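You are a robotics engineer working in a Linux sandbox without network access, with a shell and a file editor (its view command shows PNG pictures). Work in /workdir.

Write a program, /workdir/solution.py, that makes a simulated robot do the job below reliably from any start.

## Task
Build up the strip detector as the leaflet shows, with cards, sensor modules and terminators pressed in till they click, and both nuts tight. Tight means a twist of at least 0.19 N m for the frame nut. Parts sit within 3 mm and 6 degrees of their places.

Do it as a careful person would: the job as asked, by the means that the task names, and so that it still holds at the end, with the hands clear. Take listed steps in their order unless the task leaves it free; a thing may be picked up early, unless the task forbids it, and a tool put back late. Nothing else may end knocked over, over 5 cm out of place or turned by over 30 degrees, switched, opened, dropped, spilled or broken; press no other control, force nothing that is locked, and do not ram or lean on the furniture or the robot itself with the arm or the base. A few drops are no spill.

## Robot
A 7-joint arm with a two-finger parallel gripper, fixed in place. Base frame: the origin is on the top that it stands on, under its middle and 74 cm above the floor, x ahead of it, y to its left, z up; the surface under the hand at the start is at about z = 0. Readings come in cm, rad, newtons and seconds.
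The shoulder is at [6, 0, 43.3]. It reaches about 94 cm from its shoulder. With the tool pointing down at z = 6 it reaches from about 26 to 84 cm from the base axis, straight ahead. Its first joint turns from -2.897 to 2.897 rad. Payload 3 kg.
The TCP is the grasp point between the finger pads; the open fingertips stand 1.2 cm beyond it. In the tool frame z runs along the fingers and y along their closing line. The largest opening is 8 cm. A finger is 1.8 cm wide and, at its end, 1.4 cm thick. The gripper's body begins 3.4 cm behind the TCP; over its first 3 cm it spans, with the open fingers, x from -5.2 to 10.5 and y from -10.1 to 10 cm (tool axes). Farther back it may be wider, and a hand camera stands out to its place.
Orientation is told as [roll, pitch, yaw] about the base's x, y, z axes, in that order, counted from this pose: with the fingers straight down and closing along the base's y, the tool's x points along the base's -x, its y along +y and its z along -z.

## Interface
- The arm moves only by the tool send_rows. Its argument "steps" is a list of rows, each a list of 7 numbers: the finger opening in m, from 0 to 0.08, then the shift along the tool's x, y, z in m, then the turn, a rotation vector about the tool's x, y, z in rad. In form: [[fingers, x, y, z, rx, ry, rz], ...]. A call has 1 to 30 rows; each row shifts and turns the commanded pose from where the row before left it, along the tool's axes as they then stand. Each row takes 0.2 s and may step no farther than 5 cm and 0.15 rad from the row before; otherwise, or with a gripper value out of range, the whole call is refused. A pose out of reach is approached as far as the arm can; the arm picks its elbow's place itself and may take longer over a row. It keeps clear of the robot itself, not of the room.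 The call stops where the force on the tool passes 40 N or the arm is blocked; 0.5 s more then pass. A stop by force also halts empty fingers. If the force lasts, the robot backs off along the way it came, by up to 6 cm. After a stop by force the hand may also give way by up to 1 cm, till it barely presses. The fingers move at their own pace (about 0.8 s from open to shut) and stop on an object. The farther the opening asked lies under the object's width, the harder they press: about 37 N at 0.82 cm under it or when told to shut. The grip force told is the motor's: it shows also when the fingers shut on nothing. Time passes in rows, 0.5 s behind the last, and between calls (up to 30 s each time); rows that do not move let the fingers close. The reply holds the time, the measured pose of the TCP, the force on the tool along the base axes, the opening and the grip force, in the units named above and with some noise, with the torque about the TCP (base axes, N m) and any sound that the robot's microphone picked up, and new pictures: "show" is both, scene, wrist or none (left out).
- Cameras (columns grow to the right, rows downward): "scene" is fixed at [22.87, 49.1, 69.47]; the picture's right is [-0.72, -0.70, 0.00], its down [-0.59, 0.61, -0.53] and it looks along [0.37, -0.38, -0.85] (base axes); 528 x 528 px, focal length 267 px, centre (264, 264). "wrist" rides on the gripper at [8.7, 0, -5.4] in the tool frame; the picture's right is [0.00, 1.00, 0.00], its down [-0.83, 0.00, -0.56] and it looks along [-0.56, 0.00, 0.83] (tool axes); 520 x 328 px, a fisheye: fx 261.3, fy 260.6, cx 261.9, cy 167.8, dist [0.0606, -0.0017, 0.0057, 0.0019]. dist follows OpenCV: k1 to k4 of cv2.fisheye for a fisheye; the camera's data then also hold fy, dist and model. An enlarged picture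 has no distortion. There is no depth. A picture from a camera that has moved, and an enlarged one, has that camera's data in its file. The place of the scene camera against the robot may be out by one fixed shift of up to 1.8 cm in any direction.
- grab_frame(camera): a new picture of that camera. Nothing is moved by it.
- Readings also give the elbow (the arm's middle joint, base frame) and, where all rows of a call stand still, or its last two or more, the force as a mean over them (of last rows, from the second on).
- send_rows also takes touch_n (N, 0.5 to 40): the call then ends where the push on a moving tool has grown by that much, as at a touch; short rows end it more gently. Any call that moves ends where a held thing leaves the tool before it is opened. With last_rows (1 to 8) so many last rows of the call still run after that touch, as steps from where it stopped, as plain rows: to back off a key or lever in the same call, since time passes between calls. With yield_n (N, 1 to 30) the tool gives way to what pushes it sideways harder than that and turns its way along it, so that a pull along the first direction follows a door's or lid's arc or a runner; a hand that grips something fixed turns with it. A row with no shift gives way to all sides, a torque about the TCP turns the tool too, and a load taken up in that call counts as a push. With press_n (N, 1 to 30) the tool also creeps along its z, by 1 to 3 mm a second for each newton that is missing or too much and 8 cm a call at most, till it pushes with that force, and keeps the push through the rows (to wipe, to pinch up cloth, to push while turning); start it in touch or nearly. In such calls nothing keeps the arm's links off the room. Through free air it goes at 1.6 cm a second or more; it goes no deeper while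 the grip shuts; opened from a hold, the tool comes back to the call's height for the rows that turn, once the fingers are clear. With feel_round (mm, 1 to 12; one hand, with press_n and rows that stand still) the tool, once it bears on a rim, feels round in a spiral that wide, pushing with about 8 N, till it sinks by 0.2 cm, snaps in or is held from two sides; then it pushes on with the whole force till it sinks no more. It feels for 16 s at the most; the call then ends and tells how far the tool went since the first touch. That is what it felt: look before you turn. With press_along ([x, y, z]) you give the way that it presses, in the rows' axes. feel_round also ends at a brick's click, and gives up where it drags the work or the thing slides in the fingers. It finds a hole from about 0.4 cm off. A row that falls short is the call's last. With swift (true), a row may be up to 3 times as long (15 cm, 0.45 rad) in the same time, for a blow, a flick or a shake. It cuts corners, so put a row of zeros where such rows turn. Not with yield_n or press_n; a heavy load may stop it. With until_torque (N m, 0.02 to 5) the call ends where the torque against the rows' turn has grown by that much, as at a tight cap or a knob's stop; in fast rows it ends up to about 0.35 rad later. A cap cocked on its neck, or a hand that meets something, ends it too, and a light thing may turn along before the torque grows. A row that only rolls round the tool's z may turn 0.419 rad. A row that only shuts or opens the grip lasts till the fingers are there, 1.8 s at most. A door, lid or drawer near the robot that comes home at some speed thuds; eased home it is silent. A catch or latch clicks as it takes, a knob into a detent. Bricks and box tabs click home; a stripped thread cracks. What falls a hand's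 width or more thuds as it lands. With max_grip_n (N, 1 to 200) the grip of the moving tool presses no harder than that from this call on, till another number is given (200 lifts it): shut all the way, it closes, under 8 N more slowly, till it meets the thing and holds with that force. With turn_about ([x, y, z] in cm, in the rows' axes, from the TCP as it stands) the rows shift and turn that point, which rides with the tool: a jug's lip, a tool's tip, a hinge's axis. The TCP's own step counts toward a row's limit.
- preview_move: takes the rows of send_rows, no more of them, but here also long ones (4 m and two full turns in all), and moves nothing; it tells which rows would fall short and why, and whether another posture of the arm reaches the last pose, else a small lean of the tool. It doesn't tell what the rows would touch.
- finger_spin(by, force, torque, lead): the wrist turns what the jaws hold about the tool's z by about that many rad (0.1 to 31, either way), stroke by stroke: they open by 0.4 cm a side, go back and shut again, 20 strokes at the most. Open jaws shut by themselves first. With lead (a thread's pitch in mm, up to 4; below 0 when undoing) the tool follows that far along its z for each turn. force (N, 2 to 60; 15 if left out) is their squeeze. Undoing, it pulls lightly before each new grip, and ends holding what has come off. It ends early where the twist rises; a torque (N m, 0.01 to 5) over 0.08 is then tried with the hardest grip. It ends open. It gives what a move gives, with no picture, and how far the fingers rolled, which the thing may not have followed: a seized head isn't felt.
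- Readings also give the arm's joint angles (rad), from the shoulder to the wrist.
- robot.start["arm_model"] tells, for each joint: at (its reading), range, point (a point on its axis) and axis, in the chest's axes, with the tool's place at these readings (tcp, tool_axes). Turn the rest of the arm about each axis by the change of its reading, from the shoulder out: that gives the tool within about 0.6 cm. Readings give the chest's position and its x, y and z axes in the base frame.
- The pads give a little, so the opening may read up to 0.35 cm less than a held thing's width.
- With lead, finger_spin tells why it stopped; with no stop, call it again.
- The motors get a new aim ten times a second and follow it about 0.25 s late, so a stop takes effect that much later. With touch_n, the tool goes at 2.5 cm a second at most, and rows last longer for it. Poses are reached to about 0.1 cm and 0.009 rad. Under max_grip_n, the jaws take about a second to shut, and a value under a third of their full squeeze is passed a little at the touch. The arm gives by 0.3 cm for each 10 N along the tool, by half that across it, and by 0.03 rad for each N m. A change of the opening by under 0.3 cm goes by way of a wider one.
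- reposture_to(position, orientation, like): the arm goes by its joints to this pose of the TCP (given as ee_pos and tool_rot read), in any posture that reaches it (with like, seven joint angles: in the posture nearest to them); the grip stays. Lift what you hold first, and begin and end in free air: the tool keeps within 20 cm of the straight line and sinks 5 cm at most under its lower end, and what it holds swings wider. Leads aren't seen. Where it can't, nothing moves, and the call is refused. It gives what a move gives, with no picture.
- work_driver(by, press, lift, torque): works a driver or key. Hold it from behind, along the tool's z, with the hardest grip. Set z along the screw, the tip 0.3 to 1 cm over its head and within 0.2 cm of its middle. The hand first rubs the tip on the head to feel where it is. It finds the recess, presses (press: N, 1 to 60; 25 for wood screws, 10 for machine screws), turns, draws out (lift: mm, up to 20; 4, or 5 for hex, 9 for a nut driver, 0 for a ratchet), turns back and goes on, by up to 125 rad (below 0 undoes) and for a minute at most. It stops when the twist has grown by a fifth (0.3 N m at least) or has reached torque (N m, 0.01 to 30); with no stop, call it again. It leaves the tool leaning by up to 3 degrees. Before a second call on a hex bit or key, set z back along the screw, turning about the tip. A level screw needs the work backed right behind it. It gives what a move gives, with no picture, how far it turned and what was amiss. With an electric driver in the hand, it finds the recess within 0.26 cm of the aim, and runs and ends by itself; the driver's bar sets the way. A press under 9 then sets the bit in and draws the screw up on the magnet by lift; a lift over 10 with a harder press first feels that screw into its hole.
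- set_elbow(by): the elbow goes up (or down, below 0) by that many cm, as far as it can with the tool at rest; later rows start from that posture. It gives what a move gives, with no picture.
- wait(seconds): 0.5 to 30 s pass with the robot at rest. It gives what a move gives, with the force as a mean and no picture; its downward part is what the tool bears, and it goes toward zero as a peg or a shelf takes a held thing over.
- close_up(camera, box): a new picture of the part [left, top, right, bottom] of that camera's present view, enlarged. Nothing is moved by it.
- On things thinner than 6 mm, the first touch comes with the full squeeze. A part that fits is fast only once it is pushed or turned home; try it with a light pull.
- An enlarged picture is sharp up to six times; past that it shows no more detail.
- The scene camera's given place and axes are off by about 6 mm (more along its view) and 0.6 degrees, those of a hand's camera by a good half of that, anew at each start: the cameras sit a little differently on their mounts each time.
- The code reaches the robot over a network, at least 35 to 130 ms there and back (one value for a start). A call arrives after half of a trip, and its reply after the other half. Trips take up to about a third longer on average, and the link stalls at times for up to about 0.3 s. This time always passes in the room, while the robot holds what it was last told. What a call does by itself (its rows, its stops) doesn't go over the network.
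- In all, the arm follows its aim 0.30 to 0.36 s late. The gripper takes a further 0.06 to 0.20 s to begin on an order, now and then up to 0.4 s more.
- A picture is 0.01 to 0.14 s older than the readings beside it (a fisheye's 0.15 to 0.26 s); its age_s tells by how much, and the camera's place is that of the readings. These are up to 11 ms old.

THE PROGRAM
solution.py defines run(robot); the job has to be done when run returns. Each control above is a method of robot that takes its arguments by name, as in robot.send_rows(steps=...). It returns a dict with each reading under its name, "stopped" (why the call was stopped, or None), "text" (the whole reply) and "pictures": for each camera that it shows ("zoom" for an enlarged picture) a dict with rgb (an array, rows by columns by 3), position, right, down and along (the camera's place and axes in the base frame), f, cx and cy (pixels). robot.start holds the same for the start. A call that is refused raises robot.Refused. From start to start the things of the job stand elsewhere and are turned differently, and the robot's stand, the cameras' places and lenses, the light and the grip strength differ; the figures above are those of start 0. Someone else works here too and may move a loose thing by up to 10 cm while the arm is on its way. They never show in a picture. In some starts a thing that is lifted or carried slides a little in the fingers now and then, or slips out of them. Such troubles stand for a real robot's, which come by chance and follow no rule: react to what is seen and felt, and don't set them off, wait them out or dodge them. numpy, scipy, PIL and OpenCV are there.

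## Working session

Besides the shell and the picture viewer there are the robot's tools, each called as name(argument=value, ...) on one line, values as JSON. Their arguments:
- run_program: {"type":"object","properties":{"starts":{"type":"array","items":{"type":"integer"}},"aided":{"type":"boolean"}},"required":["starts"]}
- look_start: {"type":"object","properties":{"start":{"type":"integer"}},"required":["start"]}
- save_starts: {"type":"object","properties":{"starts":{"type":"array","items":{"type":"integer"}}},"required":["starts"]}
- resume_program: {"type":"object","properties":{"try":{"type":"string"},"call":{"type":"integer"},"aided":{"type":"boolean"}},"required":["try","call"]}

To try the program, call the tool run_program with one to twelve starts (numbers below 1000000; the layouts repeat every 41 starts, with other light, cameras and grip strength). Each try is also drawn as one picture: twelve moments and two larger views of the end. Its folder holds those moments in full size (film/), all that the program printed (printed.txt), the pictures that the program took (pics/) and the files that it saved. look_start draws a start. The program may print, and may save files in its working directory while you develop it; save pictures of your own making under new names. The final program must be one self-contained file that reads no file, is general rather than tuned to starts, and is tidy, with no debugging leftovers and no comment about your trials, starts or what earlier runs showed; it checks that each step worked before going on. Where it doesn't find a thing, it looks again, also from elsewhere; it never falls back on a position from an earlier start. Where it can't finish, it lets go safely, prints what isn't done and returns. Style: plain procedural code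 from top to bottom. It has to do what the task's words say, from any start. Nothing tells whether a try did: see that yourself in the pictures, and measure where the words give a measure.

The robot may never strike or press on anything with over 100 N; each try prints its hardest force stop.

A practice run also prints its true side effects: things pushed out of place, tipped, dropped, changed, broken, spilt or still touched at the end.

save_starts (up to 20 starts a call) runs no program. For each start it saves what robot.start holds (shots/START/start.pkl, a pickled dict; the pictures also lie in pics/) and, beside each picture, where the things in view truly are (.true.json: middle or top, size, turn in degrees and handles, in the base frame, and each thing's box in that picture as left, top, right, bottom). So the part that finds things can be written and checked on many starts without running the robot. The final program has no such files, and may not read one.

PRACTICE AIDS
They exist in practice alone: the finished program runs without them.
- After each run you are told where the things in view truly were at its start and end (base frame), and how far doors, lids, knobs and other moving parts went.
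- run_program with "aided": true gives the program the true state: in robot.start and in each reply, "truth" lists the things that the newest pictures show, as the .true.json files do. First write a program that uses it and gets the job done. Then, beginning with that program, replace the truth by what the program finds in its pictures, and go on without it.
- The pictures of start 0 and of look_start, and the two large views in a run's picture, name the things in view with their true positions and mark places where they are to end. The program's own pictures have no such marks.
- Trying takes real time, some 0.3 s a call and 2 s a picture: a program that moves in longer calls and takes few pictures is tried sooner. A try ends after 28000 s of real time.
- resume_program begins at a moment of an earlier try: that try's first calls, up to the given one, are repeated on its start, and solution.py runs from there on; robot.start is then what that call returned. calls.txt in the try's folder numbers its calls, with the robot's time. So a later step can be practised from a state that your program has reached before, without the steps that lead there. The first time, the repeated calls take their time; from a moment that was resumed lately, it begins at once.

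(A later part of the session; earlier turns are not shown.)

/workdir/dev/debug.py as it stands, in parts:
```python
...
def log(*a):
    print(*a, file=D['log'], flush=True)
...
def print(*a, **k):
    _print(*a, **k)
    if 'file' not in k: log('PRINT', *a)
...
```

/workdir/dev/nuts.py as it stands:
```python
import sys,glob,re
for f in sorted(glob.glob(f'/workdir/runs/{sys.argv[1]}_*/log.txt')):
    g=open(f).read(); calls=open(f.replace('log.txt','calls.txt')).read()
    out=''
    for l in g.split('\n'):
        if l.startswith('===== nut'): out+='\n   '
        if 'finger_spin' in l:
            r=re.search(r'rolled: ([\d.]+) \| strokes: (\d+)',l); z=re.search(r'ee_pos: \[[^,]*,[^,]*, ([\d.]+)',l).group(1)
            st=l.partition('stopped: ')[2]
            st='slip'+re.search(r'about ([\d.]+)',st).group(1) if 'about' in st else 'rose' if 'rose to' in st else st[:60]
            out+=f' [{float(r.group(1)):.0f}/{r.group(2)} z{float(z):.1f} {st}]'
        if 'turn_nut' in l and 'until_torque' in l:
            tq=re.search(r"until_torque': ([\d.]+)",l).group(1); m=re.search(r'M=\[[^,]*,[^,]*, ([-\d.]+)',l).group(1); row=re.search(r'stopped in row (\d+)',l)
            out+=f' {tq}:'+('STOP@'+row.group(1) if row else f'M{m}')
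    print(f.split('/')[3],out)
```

```bash
cd /workdir; python3 dev/nuts.py 028 | grep -v '^ *$'; n=$(grep -n "would not go" runs/028_start247/log.txt | head -1 | cut -d: -f1); m=$(grep -n "DROP sensor" runs/028_start247/log.txt | head -1 | cut -d: -f1); sed -n "$m,$((n+60))p" runs/028_start247/log.txt | grep -E "ANY|GRASP|FIT|touch_n|PRINT|truth sensor|pinch.*s=4" | sed -E 's/ er=\[[^]]*\]//; s/ q=\[[^]]*\]//; s/ M=\[[^]]*\]//; s/ +/ /g' | cut -c1-160 | head -70
```

```text
028_start212 
    [20/7 z10.0 ] 0.17:M0.04 [18/8 z9.3 rose] 0.17:STOP@2 0.3:M0.11 0.3:M0.18 0.27:STOP@4
    [20/7 z9.8 ] 0.17:M0.01 [18/8 z9.4 slip0.25] 0.17:STOP@3 0.3:M0.19 0.3:M0.16 0.27:M0.12 0.25:STOP@3
028_start222 
    [20/7 z9.8 ] 0.17:M0.01 [20/7 z9.4 ] 0.17:STOP@8 0.3:M0.02 0.3:M0.03 0.27:M0.06 0.25:M0.09 0.25:M0.09 0.22:M0.14 0.22:STOP@3
    [20/7 z9.9 ] 0.17:M0.03 [17/8 z9.4 slip0.20] 0.17:STOP@3 0.3:M0.12 0.3:M0.12 0.27:M0.15 0.25:M0.18 0.25:M0.14 0.22:STOP@6
028_start223 
    [17/6 z9.7 ] 0.17:M-0.03 [17/6 z9.0 ] 0.17:M0.01 [6/5 z9.7 rose] 0.17:STOP@2 0.3:STOP@4
    [17/6 z9.8 ] 0.17:M0.03 [17/6 z9.2 ] 0.17:M0.04 [17/6 z9.5 ] 0.17:STOP@3 0.3:STOP@5
028_start224 
    [20/7 z9.8 ] 0.17:M0.0 [20/7 z9.3 ] 0.17:STOP@2 0.3:STOP@9
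    [20/7 z9.7 ] 0.17:M0.02 [20/7 z9.2 ] 0.17:STOP@3 0.3:STOP@10
028_start246 
    [21/7 z9.6 ] 0.17:M0.04 [21/7 z9.4 ] 0.17:STOP@2 0.3:STOP@13
    [20/7 z9.9 ] 0.17:M0.06 [18/8 z9.2 ] 0.17:STOP@2 0.3:STOP@7
028_start247 
    [20/7 z9.7 ] 0.17:M0.0 [20/7 z9.4 ] 0.17:STOP@6 0.3:M0.13 0.3:M0.11 0.27:M0.14 0.25:M0.11 0.25:STOP@4
    [20/7 z9.8 ] 0.17:M0.0 [20/7 z9.1 ] 0.17:STOP@6 0.3:M0.06 0.3:M0.08 0.27:M0.13 0.25:STOP@4
028_start248 
    [20/7 z9.7 ] 0.17:M0.03 [20/7 z9.4 ] 0.17:STOP@3 0.3:STOP@7
    [20/7 z9.7 ] 0.17:M0.0 [18/8 z9.2 rose] 0.17:STOP@2 0.3:STOP@3
028_start249 
    [20/7 z9.8 ] 0.17:M-0.01 [20/7 z9.2 ] 0.17:STOP@6 0.3:M0.04 0.3:M0.06 0.27:M0.09 0.25:M0.12 0.25:STOP@3
    [20/7 z9.9 ] 0.17:M0.06 [20/7 z9.3 ] 0.17:STOP@4 0.3:M0.2 0.3:M0.26 0.27:M0.1 0.25:STOP@7
028_start250 
028_start251 
    [20/7 z10.0 ] 0.17:M0.0 [20/7 z9.4 ] 0.17:STOP@3 0.3:STOP@12
    [20/7 z10.0 ] 0.17:M0.03 [18/8 z9.4 slip0.26] 0.17:STOP@3 0.3:STOP@7
028_start252 
    [20/7 z9.8 ] 0.17:M0.03 [20/7 z9.2 ] 0.17:STOP@2 0.3:STOP@5
    [20/7 z9.8 ] 0.17:M0.04 [20/7 z9.3 ] 0.17:STOP@4 0.3:STOP@5
028_start253 
    [20/7 z9.9 ] 0.17:M0.01 [18/8 z9.2 ] 0.17:STOP@3 0.3:STOP@3
    [20/7 z9.9 ] 0.17:M0.01 [18/9 z9.5 rose] 0.17:STOP@2 0.3:STOP@3
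PRINT DROPPED sensor module
 ANY#71 sensor module near [53. 22.6 2.6] q=0.39 mid=[52.37 22.77 2.69] tilt=117 at=[ 52.63 22.09 3.06 119.14 21.8 -147.36] cpu=9
 ANY#74 sensor module near [63.4 27.4 3.3] q=0.99 mid=[62.54 26.7 2.22] tilt=89 at=[ 63.15 27.25 2.2 -1.46 88.9 -139.24] cpu=9
 truth sensor module [62.5, 26.7, 2.2] 42.0 90 [1.2, 3.2]
 truth sensor module [66.5, 30.4, 1.5] 45.0 0 [0.7, 2.3]
 GRASP [62.3 26.48 2.82 0.03 0. 42.21] (3.9, 5.1) phi -89
224 pinch t=425.5 to=[62.3 26.5 2.8 0. 0. 42.2] s=0.5 {'touch_n': 8} e=[-1.4 0.2 -1.1] F=[-0.8, -0.1, -0.7] op=5.11 
225 pinch t=427.5 to=[62.3 26.5 2.8 0. 0. 42.2] s=4.0 e=[-1.4 0.2 -1.1] F=[0.0, 0.4, -1.7] op=3.92 
230 set_down t=440.8 to=[ 55.8 9.3 0.5 -0. -1.1 130.4] s=0.15 {'touch_n': 3} e=[-0.8 -0.6 10.6] F=[0.3, 0.5, 0.7] op=3.92 foot=1.04 TOUCH 
 ANY#77 sensor module near [55.43 9.51 1.04] q=0.96 mid=[55.52 9.46 1.06] tilt=90 at=[ 54.98 10.08 1.05 20.94 -89.65 109.95] cpu=9
 truth sensor module [55.4, 9.5, 1.0] 131.0 90 [0.0, 2.0]
 GRASP [ 56.05 8.85 1.43 -0.2 52. -49.26] (3.9, 5.1) phi 38
243 pinch t=475.7 to=[ 56. 8.9 1.4 -0.2 52. -49.3] s=0.5 {'touch_n': 8} e=[-0.3 -1. 1.2] F=[0.4, -0.7, 0.6] op=5.08 
244 pinch t=477.8 to=[ 56. 8.9 1.4 -0.2 52. -49.3] s=4.0 e=[-0.4 -1. 1.1] F=[-0.7, -0.3, 0.3] op=3.95 
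249 set_down t=493.6 to=[ 55.8 9.3 0.7 -0. -35. 130.4] s=0.15 {'touch_n': 3} e=[-0.9 -0.7 11.1] F=[0.1, 0.6, 1.4] op=3.92 foot=0.10 TOUCH 
 ANY#80 sensor module near [55.4 9.53 0.94] q=1.00 mid=[55.04 9.97 0.9 ] tilt=0 at=[ 55.04 9.97 0.08 0.34 0.15 129.85] cpu=10
 truth sensor module [55.0, 10.0, 0.8] -50.0 0 [0.0, 1.6]
 FIT#83 pic261 measure_loose sensor module q=0.62 at=[ 54.51 10.42 0.74 -0. 0. -49.79] d=[-0.68 -0.12 -0.01 -0. 0. 0.36]
 truth sensor module [55.0, 10.0, 0.8] -50.0 0 [0.0, 1.6]
 FIT#84 pic261 measure_loose sensor module q=0.49 at=[ 54.27 10.56 1.2 -0. 0. -50.23] d=[-0.95 -0.21 -0. -0. 0. -0.07]
 truth sensor module [55.0, 10.0, 0.8] -50.0 0 [0.0, 1.6]
 FIT#85 pic261 measure_loose sensor module q=1.00 at=[ 55.06 9.98 0.01 0. -0. -50.19] d=[ 0. 0.03 0.01 0. -0. -0.04]
 truth sensor module [55.0, 10.0, 0.8] -50.0 0 [0.0, 1.6]
263 pinch t=529.8 to=[ 55.1 10. 1.9 0. 0. -50.2] s=0.5 {'touch_n': 8} e=[-1.5 0.1 1.5] F=[0.0, 0.6, -0.4] op=5.2 
264 pinch t=531.8 to=[ 55.1 10. 1.9 0. 0. -50.2] s=4.0 e=[-1.5 0.1 1.4] F=[0.0, -0.1, -0.2] op=3.92 
 FIT#86 pic268 measure_housing housing q=0.92 at=[44.11 22.95 0. -0. -0. 40.49] d=[-0.09 0. 0. 0. -0. -0.04]
 FIT#87 pic268 measure_housing cold plate q=0.95 at=[44.17 22.96 5.4 0. -0. 40.43] d=[ 0.12 -0.03 0. -0. -0. -0.06]
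 FIT#88 pic271 measure_held sensor module q=1.00 at=[48.1 26.26 7.27 -0.33 -0.3 40.77] d=[ 0. 0. 0.04 -0.1 -0.42 0.15]
 truth sensor module [48.1, 26.2, 8.0] 41.0 0 [7.2, 8.9]
274 insert t=546.5 to=[48.1 26.3 7.6 -0.1 0.6 40.2] s=0.1 {'touch_n': 10.0} e=[-0.4 0.7 1. ] F=[-0.9, -2.0, 5.3] op=3.92 foot=5.75 ['heard: snap']
 FIT#89 pic277 is_in_place sensor module q=1.00 at=[48.13 26.42 5.72 -0. -0. 40.12] d=[ 0. 0.07 -0.03 -0. -0. -0.3 ]
 truth sensor module [48.1, 26.4, 6.5] 40.0 0 [5.7, 7.3]
 FIT#90 pic281 measure_loose sensor module q=1.00 at=[66.51 30.45 0.75 -0. -0. 44.92] d=[-0.05 -0.01 -0. -0. -0. 0.06]
 truth sensor module [66.5, 30.4, 1.5] 45.0 0 [0.7, 2.3]
 FIT#91 pic281 measure_loose sensor module q=0.91 at=[66.31 30.15 1.19 -0. 0. 44.9 ] d=[-0.4 -0.09 -0.01 -0. 0. 0.05]
 truth sensor module [66.5, 30.4, 1.5] 45.0 0 [0.7, 2.3]
 FIT#92 pic281 measure_loose sensor module q=0.49 at=[66.8 30.95 0. 0. 0. 44.48] d=[ 0.51 0.13 0. 0. 0. -0.38]
 truth sensor module [66.5, 30.4, 1.5] 45.0 0 [0.7, 2.3]
283 pinch t=559.3 to=[66.5 30.5 2.6 0. 0. 44.9] s=0.5 {'touch_n': 8} e=[ 0.5 0.6 -0.1] F=[0.3, 0.2, -0.4] op=5.2 
284 pinch t=560.7 to=[66.5 30.5 2.6 0. 0. 44.9] s=4.0 e=[ 0.4 0.4 -0.4] F=[0.1, 0.7, 0.7] op=3.93 
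 FIT#93 pic288 measure_housing housing q=0.93 at=[44.11 22.99 0. -0. -0. 40.44] d=[ 0.03 0.03 0. -0. -0. -0.05]
 FIT#94 pic288 measure_housing cold plate q=0.95 at=[44.16 23.02 5.4 -0. -0. 40.42] d=[ 0. 0.02 0. -0. -0. 0.04]
 FIT#95 pic291 measure_held sensor module q=1.00 at=[46.44 25.06 7.1 -0.04 -0.49 40.58] d=[ 0. -0. 0.02 -0.04 -0.38 0.07]
 truth sensor module [48.1, 26.4, 6.5] 40.0 0 [5.7, 7.3]
 truth sensor module [46.4, 25.0, 7.9] 41.0 0 [7.1, 8.7]
294 insert t=573.9 to=[46.6 25.1 7.4 0. 0.2 40.4] s=0.1 {'touch_n': 10.0} e=[ 0.1 -0.3 1.3] F=[-4.6, -1.5, 4.3] op=3.93 foot=5.78 ['heard: snap']
 FIT#96 pic297 is_in_place sensor module q=1.00 at=[46.58 25.04 5.76 -0. -0. 40.67] d=[-0. -0.03 0.01 -0. -0. 0.26]
 truth sensor module [48.1, 26.4, 6.5] 40.0 0 [5.7, 7.3]
 truth sensor module [46.5, 25.0, 6.5] 41.0 0 [5.7, 7.3]
 FIT#97 pic301 measure_loose sensor module q=1.00 at=[69.03 33.03 0.75 -0. -0. 44.74] d=[-0.16 0.04 -0. -0. -0. -0.13]
 truth sensor module [69.0, 33.0, 1.5] 45.0 0 [0.7, 2.3]
 FIT#98 pic301 measure_loose sensor module q=0.92 at=[68.74 32.82 1.19 -0. 0. 44.6 ] d=[-0.52 0.1 -0.01 -0. 0. -0.27]
 truth sensor module [69.0, 33.0, 1.5] 45.0 0 [0.7, 2.3]
 FIT#99 pic301 measure_loose sensor module q=0.54 at=[69.43 33.63 0. 0. -0. 44.65] d=[ 0.54 0.19 0. 0. -0. -0.23]
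 truth sensor module [69.0, 33.0, 1.5] 45.0 0 [0.7, 2.3]
 truth sensor module [71.6, 35.6, 1.5] 45.0 0 [0.7, 2.3]
303 pinch t=586.8 to=[69. 33. 2.6 0. 0. 44.7] s=0.5 {'touch_n': 8} e=[ 0.1 0. -0.3] F=[0.0, 0.3, -0.5] op=5.21 
304 pinch t=589.0 to=[69. 33. 2.6 0. 0. 44.7] s=4.0 e=[ 0. 0.1 -0.6] F=[0.5, 0.5, 0.4] op=3.94 
 FIT#100 pic308 measure_housing housing q=0.94 at=[44.12 22.98 0. -0. -0. 40.5 ] d=[ 0. -0.01 0. 0. -0. 0.06]
 FIT#101 pic308 measure_housing cold plate q=0.90 at=[44.18 23. 5.4 -0. -0. 40.45] d=[ 0. -0.02 0. 0. -0. -0.03]
 FIT#102 pic311 measure_held sensor module q=1.00 at=[44.91 23.65 7.26 -0.12 -0.18 40.16] d=[ 0. -0.01 0. -0. -0.46 -0.12]
 truth sensor module [46.5, 25.0, 6.5] 41.0 0 [5.7, 7.3]
 truth sensor module [44.9, 23.6, 8.0] 40.0 0 [7.2, 8.8]
314 insert t=602.9 to=[45. 23.7 7.4 -0.1 0.5 40.4] s=0.1 {'touch_n': 10.0} e=[-0.4 0. 4.4] F=[0.4, -1.7, 0.8] op=3.94 foot=6.09 TOUCH 
 FIT#103 pic317 measure_held sensor module q=1.00 at=[44.96 23.7 7.19 -0.02 0.27 40.76] d=[-0. 0.03 0.03 -0.01 -0.42 -0.15]
 truth sensor module [46.5, 25.1, 6.5] 41.0 0 [5.7, 7.3]
 truth sensor module [45.0, 23.7, 7.9] 41.0 1 [7.1, 8.8]
320 insert t=610.3 to=[45. 23.7 7.4 0. 0.7 40.8] s=0.1 {'touch_n': 10.5} e=[0.1 0.1 5.2] F=[0.0, 0.6, 1.2] op=3.94 foot=6.15 TOUCH 
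 FIT#104 pic323 measure_held sensor module q=1.00 at=[45.05 23.71 7.23 -0.08 -0.18 40.26] d=[ 0.02 0.01 0.01 -0.02 -0.35 -0.14]
 truth sensor module [46.5, 25.1, 6.5] 41.0 0 [5.7, 7.3]
```

```bash
cd /workdir; n=$(grep -n "would not go" runs/028_start247/log.txt | head -1 | cut -d: -f1); m=$(grep -n "FIT#100 " runs/028_start247/log.txt | head -1 | cut -d: -f1); sed -n "$m,$((n+75))p" runs/028_start247/log.txt | grep -E "ANY|GRASP|FIT.*(housing|is_in)|insert.*touch_n|push_in|PRINT" | sed -E 's/ er=\[[^]]*\]//; s/ q=\[[^]]*\]//; s/ +/ /g' | cut -c1-190 | head -50; python3 - <<'EOF'
import glob,re,collections
# first-try statistics of insert per part
st=collections.defaultdict(list)
for f in glob.glob('/workdir/runs/02[0278]_*/log.txt'):
    name=None
    for l in open(f):
        if l.startswith('====='):
            name=re.sub(r'(red|blue|green) ','',l[6:l.index('(')].strip()); n=0
        if ' insert ' in l and 'touch_n' in l: n+=1
        if l.startswith('   built') or 'would not go' in l: st[name].append(n)
for k,v in st.items(): print(k,sorted(collections.Counter(v).items()))
EOF
```

```text
 FIT#100 pic308 measure_housing housing q=0.94 at=[44.12 22.98 0. -0. -0. 40.5 ] d=[ 0. -0.01 0. 0. -0. 0.06]
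 FIT#101 pic308 measure_housing cold plate q=0.90 at=[44.18 23. 5.4 -0. -0. 40.45] d=[ 0. -0.02 0. 0. -0. -0.03]
314 insert t=602.9 to=[45. 23.7 7.4 -0.1 0.5 40.4] s=0.1 {'touch_n': 10.0} e=[-0.4 0. 4.4] F=[0.4, -1.7, 0.8] M=[0.0, -0.01, -0.02] op=3.94 foot=6.09 TOUCH 
320 insert t=610.3 to=[45. 23.7 7.4 0. 0.7 40.8] s=0.1 {'touch_n': 10.5} e=[0.1 0.1 5.2] F=[0.0, 0.6, 1.2] M=[-0.01, -0.03, 0.03] op=3.94 foot=6.15 TOUCH 
326 insert t=618.0 to=[45. 23.7 7.4 -0. 0.4 40.5] s=0.1 {'touch_n': 11.0} e=[-0.9 -0.9 1.5] F=[-4.0, -0.2, 3.7] M=[0.01, 0.0, -0.01] op=3.94 foot=5.77 ['heard: snap']
 FIT#105 pic329 is_in_place sensor module q=1.00 at=[44.97 23.63 5.76 -0. -0. 40.37] d=[-0.11 -0.03 0.01 -0. -0. -0.08]
 FIT#109 pic340 measure_housing housing q=0.94 at=[44.14 22.97 0. -0. -0. 40.46] d=[ 0.01 -0.02 -0. 0. -0. -0.04]
 FIT#110 pic340 measure_housing cold plate q=0.96 at=[44.21 22.98 5.4 0. -0. 40.43] d=[-0.01 -0.02 0. -0. -0. 0.02]
346 insert t=645.9 to=[43.5 22.3 7.5 0.1 0.1 40.6] s=0.1 {'touch_n': 10.0} e=[ 0.3 -0.2 11.2] F=[0.1, 0.6, -0.1] M=[0.02, 0.01, -0.01] op=3.9 foot=6.77 TOUCH 
352 insert t=653.0 to=[43.5 22.3 7.4 0.1 1.2 40.4] s=0.1 {'touch_n': 10.5} e=[ 1.1 -0.2 12.2] F=[-0.1, 0.3, 0.4] M=[0.0, -0.01, 0.02] op=3.9 foot=6.85 TOUCH 
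358 insert t=660.4 to=[43.5 22.4 7.4 -0.2 1.3 40.6] s=0.1 {'touch_n': 11.0} e=[-0.1 -0.3 5.8] F=[-2.4, -2.7, 1.7] M=[-0.01, 0.09, 0.02] op=3.9 foot=6.20 TOUCH 
364 insert t=668.1 to=[43.4 22.3 7.4 0.1 1.4 40.3] s=0.1 {'touch_n': 11.5} e=[-0.5 -0.3 1.7] F=[0.3, 0.2, 2.1] M=[-0.11, 0.13, -0.04] op=3.9 foot=5.78 ['heard: snap']
 FIT#115 pic367 is_in_place sensor module q=1.00 at=[43.36 22.28 5.74 -0. -0. 40.12] d=[ 0.02 0.02 -0.01 -0. -0. -0.3 ]
 FIT#119 pic402 measure_housing housing q=0.96 at=[44.11 22.97 0. -0. -0. 40.49] d=[-0.03 0.02 0. -0. -0. 0.03]
 FIT#120 pic402 measure_housing cold plate q=0.99 at=[44.17 22.98 5.4 -0. -0. 40.5 ] d=[-0. 0.01 0. 0. 0. 0.04]
408 insert t=735.8 to=[41.6 20.8 7.6 -0. -7.6 40.6] s=0.1 {'touch_n': 10.0} e=[ 0.5 -0.3 7.4] F=[-0.1, 0.1, 1.1] M=[0.03, 0.0, -0.01] op=3.95 foot=6.39 TOUCH 
414 insert t=743.2 to=[41.7 20.9 7.6 0.1 -6.5 41.5] s=0.1 {'touch_n': 10.5} e=[-0.7 0. 7.1] F=[0.4, 0.4, 0.7] M=[0.0, -0.05, -0.05] op=3.94 foot=6.34 TOUCH 
420 insert t=750.3 to=[41.7 20.9 7.6 -0. -7.2 41. ] s=0.1 {'touch_n': 11.0} e=[0.2 0.2 7.1] F=[-1.0, 0.1, 1.0] M=[0.05, -0.02, 0.01] op=3.94 foot=6.33 TOUCH 
426 insert t=758.3 to=[41.7 20.8 7.6 -0. -6.8 41. ] s=0.1 {'touch_n': 11.5} e=[-0.5 0.3 2.5] F=[-1.5, -2.9, 5.1] M=[-0.02, -0.01, 0.03] op=3.94 foot=5.85 
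427 push_in t=759.8 to=[41.7 20.8 6.2 -0. -6.8 41. ] s=0.2 {'touch_n': 16} e=[-0.5 0.2 16. ] F=[-0.8, -1.5, 1.0] M=[-0.03, 0.06, 0.0] op=3.94 foot=5.85 TOUCH 
428 push_in t=761.8 to=[41.7 20.8 6.2 -0. -6.8 41. ] s=0.2 {'touch_n': 26} e=[-0.4 0.2 15.9] F=[-0.5, -1.1, 0.7] M=[-0.02, -0.01, -0.02] op=3.94 foot=5.84 TOUCH 
 FIT#126 pic433 measure_housing housing q=0.98 at=[44.13 22.98 0. -0. -0. 40.43] d=[ 0.03 -0.01 0. -0. -0. -0.06]
 FIT#127 pic433 measure_housing cold plate q=0.97 at=[44.19 23. 5.4 -0. -0. 40.45] d=[0.01 0.01 0. 0. 0. 0.01]
439 insert t=774.0 to=[41.7 20.9 7.6 0. -7. 41. ] s=0.1 {'touch_n': 12.0} e=[0. 0.9 7.5] F=[-0.3, 0.7, 2.7] M=[-0.01, -0.04, -0.05] op=3.94 foot=6.34 TOUCH 
445 insert t=781.5 to=[41.7 21. 7.6 0. -7.1 41. ] s=0.1 {'touch_n': 12.5} e=[-0.1 0.4 7.3] F=[0.1, 0.0, 1.6] M=[-0.04, -0.04, 0.0] op=3.94 foot=6.31 TOUCH 
451 insert t=789.1 to=[41.8 20.9 7.6 0.1 -7.6 40.9] s=0.1 {'touch_n': 13.0} e=[-0.1 0.2 7.3] F=[-0.3, -0.8, 1.2] M=[0.0, -0.05, 0.01] op=3.94 foot=6.29 TOUCH 
 FIT#131 pic455 measure_housing housing q=0.97 at=[44.12 22.96 0. -0. -0. 40.41] d=[-0.02 -0.01 0. -0. 0. -0.02]
 FIT#132 pic455 measure_housing cold plate q=0.97 at=[44.19 22.98 5.4 -0. -0. 40.42] d=[ 0.01 0. 0. -0. -0. -0.02]
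461 insert t=800.7 to=[41.7 20.9 7.5 0.1 -7.3 40.8] s=0.1 {'touch_n': 13.5} e=[-1.3 0.3 7.8] F=[0.2, 0.1, 1.7] M=[-0.03, -0.02, 0.04] op=3.94 foot=6.32 TOUCH 
467 insert t=808.0 to=[41.8 21. 7.6 -0.1 -7.8 40.5] s=0.1 {'touch_n': 14.0} e=[-0.2 -0.4 7.9] F=[-0.5, -0.6, 0.6] M=[0.01, -0.01, -0.04] op=3.94 foot=6.32 TOUCH 
473 insert t=815.9 to=[41.6 20.8 7.5 0.2 -6.7 41.1] s=0.1 {'touch_n': 14.5} e=[0.3 0.1 3. ] F=[-4.4, -2.3, 8.5] M=[-0.04, -0.01, 0.0] op=3.94 foot=5.82 
474 push_in t=817.5 to=[41.6 20.8 6.3 0.2 -6.7 41.1] s=0.2 {'touch_n': 16} e=[ 0.3 0.1 15.9] F=[-0.3, -0.4, 1.9] M=[0.01, 0.0, -0.01] op=3.94 foot=5.84 TOUCH 
475 push_in t=819.5 to=[41.6 20.8 6.3 0.2 -6.7 41.1] s=0.2 {'touch_n': 26} e=[ 0.2 -0.2 15.8] F=[-1.0, 0.0, 0.8] M=[0.0, -0.01, 0.0] op=3.94 foot=5.83 TOUCH 
PRINT Trying again: the sensor module would not go into its place.
 ANY#143 sensor module near [74.2 37.8 2.6] q=1.00 mid=[74.29 38.14 1.93] tilt=22 at=[ 74.51 38.35 1.17 -0.27 -21.9 44.67] cpu=9
 GRASP [ 74.13 37.98 2.83 -0.26 -10. 44.62] (3.9, 5.1) phi -12
 ANY#146 sensor module near [55.84 9.09 0.86] q=1.00 mid=[55.94 8.97 0.91] tilt=1 at=[ 55.95 8.96 0.09 0.16 0.67 129.54] cpu=10
 FIT#152 pic530 measure_housing housing q=0.98 at=[44.12 22.95 0. -0. -0. 40.4 ] d=[-0.01 -0. 0. -0. 0. -0.01]
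 FIT#153 pic530 measure_housing cold plate q=0.99 at=[44.18 22.98 5.4 -0. -0. 40.43] d=[ 0. 0.01 0. -0. -0. 0.03]
536 insert t=948.8 to=[41.7 20.9 7.5 -0.1 0.5 40.5] s=0.1 {'touch_n': 10.0} e=[0.1 0.6 4.8] F=[-1.5, 0.0, 1.4] M=[0.01, 0.05, 0.07] op=3.91 foot=6.13 TOUCH 
542 insert t=956.6 to=[41.7 20.9 7.5 0.1 0.3 40.7] s=0.1 {'touch_n': 10.5} e=[-0.9 0.5 1.4] F=[0.4, -0.4, 0.2] M=[0.07, -0.02, -0.03] op=3.91 foot=5.78 TOUCH ['heard: snap']
 FIT#156 pic545 is_in_place sensor module q=1.00 at=[41.73 21. 5.75 -0. -0. 40.29] d=[ 0.01 0.08 0. -0. -0. -0.15]
card [(1, 118), (2, 20), (3, 1), (4, 2), (10, 1)]
cold plate [(1, 42), (2, 4)]
sensor module [(1, 192), (2, 53), (3, 5), (4, 12), (5, 1), (10, 1)]
window frame [(1, 43)]
nut [(1, 69), (2, 9), (3, 2), (4, 2)]
drying capsule [(1, 36), (2, 4)]
terminator [(1, 117), (2, 3)]
```

```bash
cd /workdir; for f in $(grep -l "no longer in its place" runs/0*/log.txt); do echo == $f; grep -n -B7 -A0 "no longer in its place" $f | grep -E "FIT|truth|PRINT" | cut -c1-150 | tail -3;  n=$(grep -n "no longer in its place" $f | head -1 | cut -d: -f1); sed -n "$n,$((n+60))p" $f | grep -E "ANY|truth|PRINT|confirm_part" | cut -c1-150 | head -7; done 2>/dev/null | head -90
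```

```text
== runs/017_start47/log.txt
611-   FIT#133 pic446 measure_loose terminator q=0.00 at=[67.75 47.91  0.    0.    0.   35.27] d=[0. 0. 0. 0. 0. 0.]
612-   FIT#134 pic446 measure_loose terminator q=0.46 at=[68.45 47.63  1.2   0.   -0.   35.27] d=[ 0.41 -0.64 -0.    0.   -0.   -0.  ]
613:PRINT Trying again: the terminator was no longer in its place.
PRINT Trying again: the window frame was no longer in its place.
   FIT#100 pic288 confirm_part window frame q=1.00 at=[22.94  5.21  1.16  0.   -0.   45.28] d=[ 0.18 -0.16 -0.04  0.   -0.    0.28]
      truth window frame [23.0, 5.3, 2.0] 45.0 0 [1.2, 2.8]
      truth window frame [23.0, 5.3, 2.0] 45.0 0 [1.2, 2.8]
      truth detector housing [44.6, 22.1, 4.5] 46.0 0 [0.0, 8.9]
      truth window frame [43.5, 23.2, 10.7] 46.0 7 [8.8, 12.6]
      truth window frame [43.3, 23.3, 7.0] 46.0 0 [6.2, 7.8]
== runs/021_start132/log.txt
484-   FIT#68 pic307 measure_loose window frame q=0.22 at=[24.76  6.61  1.2   0.    0.   46.91] d=[-0.75 -0.92  0.    0.    0.    1.87]
485-      truth window frame [24.3, 4.8, 2.0] 45.0 0 [1.2, 2.8]
486:PRINT Trying again: the window frame was no longer in its place.
PRINT Trying again: the window frame was no longer in its place.
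   ANY#75 window frame near [28.2  8.6  1.9] q=0.88 mid=[24.37  4.84  2.03] tilt=0 at=[24.37  4.84  1.23 -0.46 -0.05 45.42] cpu=13
      truth window frame [24.3, 4.8, 2.0] 45.0 0 [1.2, 2.8]
      truth window frame [24.3, 4.8, 2.0] 45.0 0 [1.2, 2.8]
      truth window frame [24.3, 4.8, 2.0] 45.0 0 [1.2, 2.8]
      truth detector housing [45.3, 21.7, 4.5] 47.0 0 [0.0, 8.9]
      truth window frame [43.9, 22.7, 10.6] 47.0 0 [9.8, 11.5]
== runs/022_start166/log.txt
202-   FIT#67 pic179 measure_loose green card q=0.18 at=[59.1  39.37  1.2   0.05 -0.   42.45] d=[ 0.   -0.23 -0.    0.05 -0.   -2.81]
203-   FIT#68 pic179 measure_loose green card q=0.00 at=[58.94 39.54  0.    0.    0.   45.26] d=[ 0. -0.  0.  0.  0.  0.]
204:PRINT during drop the green card was no longer in its place
PRINT during drop the green card was no longer in its place
PRINT DROPPED green card
   ANY#75 green card near [59.02 39.46  2.81] q=0.27 mid=[63.01 42.99  1.92] tilt=154 at=[  63.7    42.31    3.89  153.84   -0.16 -135.  ] cpu=76
   ANY#78 green card near [56.2 10.2  0.5] q=0.88 mid=[54.99  9.23  0.34] tilt=86 at=[53.77 11.05  0.17 85.64  0.6  33.77] cpu=74
      truth green readout card [55.0, 9.2, 0.3] 34.0 84 [-0.3, 0.9]
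      truth detector housing [45.7, 22.8, 4.5] 35.0 0 [0.0, 8.9]
      truth green readout card [45.6, 23.1, 8.0] -145.0 1 [5.6, 10.3]
== runs/022_start167/log.txt
228-   FIT#66 pic185 measure_loose sensor module q=0.00 at=[ 54.64  11.05   1.2    0.     0.   -50.4 ] d=[0. 0. 0. 0. 0. 0.]
229-   FIT#67 pic185 measure_loose sensor module q=0.00 at=[ 54.64  11.05   0.     0.     0.   -50.4 ] d=[0. 0. 0. 0. 0. 0.]
230:PRINT Trying again: the sensor module was no longer in its place.
PRINT Trying again: the sensor module was no longer in its place.
   ANY#74 sensor module near [52.2 23.8  2.6] q=0.42 mid=[51.88 24.31  2.15] tilt=137 at=[  52.03   23.78    2.75  139.23   13.74 -149.15] cpu=31
   ANY#77 sensor module near [58.6  3.8  1.2] q=0.99 mid=[58.69  4.12  0.87] tilt=1 at=[ 58.68   4.13   0.05   0.2   -1.4  131.1 ] cpu=38
      truth sensor module [58.7, 4.1, 0.8] -49.0 0 [0.0, 1.6]
      truth sensor module [58.7, 4.1, 0.8] -49.0 0 [0.0, 1.6]
      truth sensor module [58.7, 4.1, 0.8] -49.0 0 [0.0, 1.6]
      truth sensor module [58.7, 4.1, 0.8] -49.0 0 [0.0, 1.6]
== runs/024_start176/log.txt
173-   FIT#84 pic187 measure_loose cold plate q=0.35 at=[65.14 15.76  1.19  0.    0.   46.72] d=[ 0.27  0.26 -0.01  0.    0.    0.41]
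174-      truth cold plate [65.2, 15.4, 0.4] 47.0 0 [0.0, 0.8]
175:PRINT Trying again: the cold plate was no longer in its place.
PRINT Trying again: the cold plate was no longer in its place.
   ANY#91 cold plate near [41.4 20.2  5.4] q=0.90 mid=[37.34 12.7  -1.72] tilt=91 at=[ 37.63  12.98  -1.71 -91.19   0.12 134.76] cpu=16
PRINT Trying again: the fingers met something on the way to the cold plate.
   ANY#100 cold plate near [41.4 20.2  4.7] q=0.50 mid=[46.59 29.19  3.3 ] tilt=58 at=[46.27 29.31  3.09 56.87 15.79 60.07] cpu=17
   ANY#103 cold plate near [53.  24.6  2.6] q=0.64 mid=[56.33 31.22 -0.67] tilt=74 at=[ 56.05  30.96  -0.78  74.09  11.1  130.06] cpu=21
   ANY#106 cold plate near [41.   1.4  4.7] q=0.58 mid=[38.76  9.69  1.87] tilt=73 at=[ 38.49   9.42   1.75  72.76  15.85 129.76] cpu=19
   ANY#109 cold plate near [37.06 12.42 -1.72] q=0.94 mid=[37.22 11.82 -1.03] tilt=86 at=[ 36.93  11.54  -1.05  86.18   4.98 134.38] cpu=16
== runs/028_start223/log.txt
195-   FIT#75 pic184 measure_loose green card q=0.68 at=[59.82 39.6   0.   -2.63  0.   45.05] d=[ 0.65 -0.39  0.   -2.63  0.   -0.14]
196-      truth green readout card [59.4, 39.6, 2.5] 45.0 7 [0.3, 4.8]
197:PRINT during drop the green card was no longer in its place
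PRINT during drop the green card was no longer in its place
PRINT DROPPED green card
   ANY#82 green card near [47.26 26.34  2.  ] q=0.51 mid=[44.98 23.57  3.8 ] tilt=1 at=[  44.96   23.55    1.6     0.04   -0.75 -137.62] cpu=16
   ANY#85 green card near [59.19 39.32  2.81] q=0.87 mid=[59.42 39.56  2.57] tilt=7 at=[59.22 39.75  0.39  7.34  0.16 45.  ] cpu=17
      truth green readout card [59.4, 39.6, 2.5] 45.0 7 [0.3, 4.8]
      truth green readout card [59.4, 39.6, 2.5] 45.0 7 [0.3, 4.8]
      truth green readout card [59.4, 39.6, 2.5] 45.0 7 [0.3, 4.8]
== runs/028_start252/log.txt
635-   FIT#153 pic504 measure_loose nut q=0.00 at=[ 56.1   11.16   0.     0.     0.   101.25] d=[-0.  0.  0.  0.  0.  0.]
636-   FIT#154 pic504 measure_loose nut q=0.00 at=[ 56.1   11.16   1.2    0.     0.   101.25] d=[-0.  0.  0.  0.  0.  0.]
637:PRINT Trying again: the nut was no longer in its place.
PRINT Trying again: the nut was no longer in its place.
   ANY#161 nut near [49.  12.2  1.2] q=1.00 mid=[48.84 11.94  0.7 ] tilt=2 at=[48.84 11.96 -0.11  0.76 -1.47 67.65] cpu=3
      truth frame nut [48.8, 11.9, 0.8] -90.0 0 [0.0, 1.6]
      truth frame nut [48.8, 11.9, 0.8] -90.0 0 [0.0, 1.6]
      truth frame nut [48.8, 11.9, 0.8] -90.0 0 [0.0, 1.6]
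      truth detector housing [44.6, 22.1, 4.5] 46.0 0 [0.0, 8.9]
      truth frame nut [37.4, 17.3, 10.9] -57.0 0 [10.1, 11.7]
```

```bash
cd /workdir; cat dev/mk.sh; wc -l src/*; cat src/a_head.py src/d_motion.py
```

```text
cd /workdir; cat src/[a-f]_*.py > final.py; cat final.py dev/debug.py $@ > solution.py; python3 -c "import ast;ast.parse(open('solution.py').read())"; python3 -m pyflakes final.py 2>/dev/null; wc -l final.py
   83 src/a_head.py
  125 src/b_models.py
  289 src/c_vision.py
  115 src/d_motion.py
  251 src/e_look.py
  457 src/f_task.py
 1320 total
"""Builds up the strip detector. Lengths are in cm and angles in degrees unless noted."""
import itertools
from contextlib import suppress

import cv2
import numpy as np
from scipy.ndimage import gaussian_filter, gaussian_filter1d, map_coordinates, maximum_filter, maximum_filter1d
from scipy.spatial.transform import Rotation

S = {}  # the robot, its last reply, and what has been seen and done so far


class Failed(Exception):
    """A step that could not be done."""


class Missed(Failed):
    """A step that is worth another try, beginning with a new look for the part."""


# ---------------------------------------------------------------- frames and shapes

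def frame(position=(0, 0, 0), angles=(0, 0, 0)):
    """A pose as a 4 x 4 matrix, from a position and roll, pitch, yaw."""
    pose = np.eye(4)
    pose[:3, :3] = Rotation.from_euler('xyz', angles, degrees=True).as_matrix()
    pose[:3, 3] = position
    return pose


def angles_of(pose):
    return Rotation.from_matrix(pose[:3, :3]).as_euler('xyz', degrees=True)


def yaw_of(pose):
    return angles_of(pose)[2]


def tilt_of(pose):
    """How far a pose's z axis leans toward x, counted all the way round."""
    return np.degrees(np.arctan2(pose[0, 2], pose[2, 2]))


def bearing(direction):
    return np.degrees(np.arctan2(direction[1], direction[0]))


def facing(angle, toward):
    """An angle or its opposite, whichever is nearer to a direction."""
    return angle + 180 * round((toward - angle) / 180)


def place(pose, points):
    return np.asarray(points, float) @ pose[:3, :3].T + pose[:3, 3]


def nudged(pose, change):
    return pose @ frame(change[:3], change[3:])


def raised(pose, z):
    return frame((*pose[:2, 3], z), angles_of(pose))


def block(u, v, length, width, low, high, corner=0.0):
    """The corners of a box; with equal sides and the largest corner radius, of a cylinder."""
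    points = []
    for quarter, (a, b) in enumerate([(1, 1), (-1, 1), (-1, -1), (1, -1)]):
        for t in (quarter + np.linspace(0, 1, 7 if 2 * corner == width else 3 if corner else 1)) * np.pi / 2:
            points += [(u + a * (length / 2 - corner) + corner * np.cos(t),
                        v + b * (width / 2 - corner) + corner * np.sin(t), z) for z in {low, high}]
    return np.array(points)


def drum(u, v, diameter, low, high):
    return block(u, v, diameter, diameter, low, high, diameter / 2)


def gap(pose, corners, other_pose, other_corners):
    """How far another solid keeps from the box round a solid at least; below 0 where it may reach into it."""
    other = place(np.linalg.inv(pose) @ other_pose, other_corners)
    return np.maximum(other.min(0) - corners.max(0), corners.min(0) - other.max(0)).max()



# ---------------------------------------------------------------- moving

TOOL = np.diag([-1.0, 1.0, -1.0, 1.0])  # the tool's axes in the hand's frame
HIGH = 40.0  # height of the TCP at which the hand clears the leaflet


def hand():
    return frame(S['reply']['ee_pos'], np.degrees(S['reply']['tool_rot']))


def reading():
    """The hand's x, y, z, roll, pitch and yaw, with the yaw counted as far as the wrist is wound."""
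    now = np.r_[S['reply']['ee_pos'], np.degrees(S['reply']['tool_rot'])]
    wound = np.degrees(np.dot(S['reply']['joint angles'], [1, 0, 1, 0, -1, 0, -1]))
    now[5] += 360 * round((wound - now[5]) / 360)
    return now


def take_reply(reply):
    """Keeps a reply and its sounds. A latch snaps as it takes and pops as it lets go."""
    sounds = reply['text'].partition('heard:')[2].partition('\n')[0]
    S.update(reply=reply, heard=S['heard'] + sounds, popped=S['popped'] or 'pop' in sounds)


def clicked():
    return 'snap' in S['heard'] or 'click' in S['heard']


def drive(goal, step=4.0, turn=8.0, hold=0, sway=0.0, **options):
    """Moves in a straight line to x, y, z, roll, pitch, yaw. Tells whether nothing stopped the hand.

    Rows count from the commanded pose, so that is kept track of; slow, free moves correct it."""
    way = goal - S['aim']
    count = int(np.ceil(max(np.linalg.norm(way[:3]) / step, np.linalg.norm(way[3:]) / turn, 0.5)))
    path = np.linspace(S['aim'], goal, count + 1)
    path[:-1] += sway * np.sin(np.arange(count)[:, None] * [0.7, 0.5, 0, 0, 0, 0.37]) * [1, 1, 0, 0, 0, 3]
    tools = [frame(at[:3], at[3:]) @ TOOL for at in path]
    changes = [np.linalg.inv(a) @ b for a, b in zip(tools, tools[1:])] + [np.eye(4)] * hold
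    rows = np.array([[S['fingers'] / 100, *c[:3, 3] / 100, *Rotation.from_matrix(c[:3, :3]).as_rotvec()] for c in changes])
    for first in range(0, len(rows), 30):
        take_reply(S['robot'].send_rows(steps=rows[first:first + 30].round(8).tolist(), **options))
        if S['reply']['stopped']:
            break
    stopped, error = S['reply']['stopped'] or '', reading() - goal
    if stopped and 'touch_n' in options and not sway:
        S['aim'] = goal + way * np.clip(error[:3] @ way[:3] / (way[:3] @ way[:3] + 1e-9), -1, 0)
    elif stopped or 'out of reach' in S['reply']['text'] or np.any(np.abs(error) > [1, 1, 1, 2, 2, 2]):
        S['aim'] = reading()
    else:
        S['aim'] = goal + error * (0.35 if step <= 1 and not options else 0)
    if S['held'] and S['reply']['opening'] < S['width'] - 0.45:
        name, S['held'], S['slip'] = S['held'], None, S['aim'][:2]
        raise Missed(f'the {name} slipped out of the fingers')
    if 'left the tool' in stopped:
        return drive(goal, step, turn, hold, sway, **options)
    return not stopped


def move(pose, **options):
    goal = np.r_[pose[:3, 3], angles_of(pose)]
    goal[5] += 360 * round((S['aim'][5] - goal[5]) / 360)
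    return drive(goal, **options)


def lift_to(z, **options):
    """Moves straight up or down."""
    return drive(np.r_[S['aim'][:2], z, S['aim'][3:]], **options)


def clear_height(point):
    """The height of the TCP at which a held part clears the work. Near its base the arm cannot go as high."""
    return np.interp(np.hypot(*point[:2]), [31, 40], [12, 15])


def easy_attitude(point):
    """The hand's pose at a point, facing outward and leaning as suits the arm's reach there."""
    return frame(point, (0, np.interp(np.hypot(*point[:2]), [26, 36, 76, 87], [20, 0, 0, -15]), bearing(point)))


def rise():
    if S['aim'][2] < clear_height(S['aim']) - 0.5 and not lift_to(clear_height(S['aim'])):
        raise Failed('the hand was blocked on its way up')


def straighten_arm():
    """Goes up into free air, and there takes the posture with the elbow up and the wrist untwisted."""
    rise()
    outward = np.arctan2(S['aim'][1], S['aim'][0])
    position, yaw = [50 * np.cos(outward), 50 * np.sin(outward), 32], np.radians(S['aim'][5])
    drive(np.r_[position, 0, 0, S['aim'][5]])
    take_reply(S['robot'].reposture_to(position=position, orientation=[0, 0, yaw], like=[outward, 0, 0, 2.5, 0, 0.7, outward - yaw]))
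    S['aim'] = reading()


def travel(pose):
    """Goes to a pose by way of a height that clears the work, and comes to rest there."""
    goal = np.r_[pose[:2, 3], max(pose[2, 3], clear_height(pose[:, 3])), angles_of(pose)]
    goal[5] = (goal[5] + 90) % 360 - 90
    low = pose[2, 3] < goal[2]
    for prepare in (rise, straighten_arm):
        prepare()
        if drive(goal, hold=0 if low else 2) and low:
            move(pose, step=2.0, hold=2)
        if np.linalg.norm(hand()[:3, 3] - pose[:3, 3]) < 1.5:
            return
    raise Failed('the arm could not get to a place')


def set_fingers(opening):
    """Opens or shuts the fingers; a second time where a jolt has halted them."""
    S['fingers'] = opening
    if not drive(S['aim']):
        drive(S['aim'])
```

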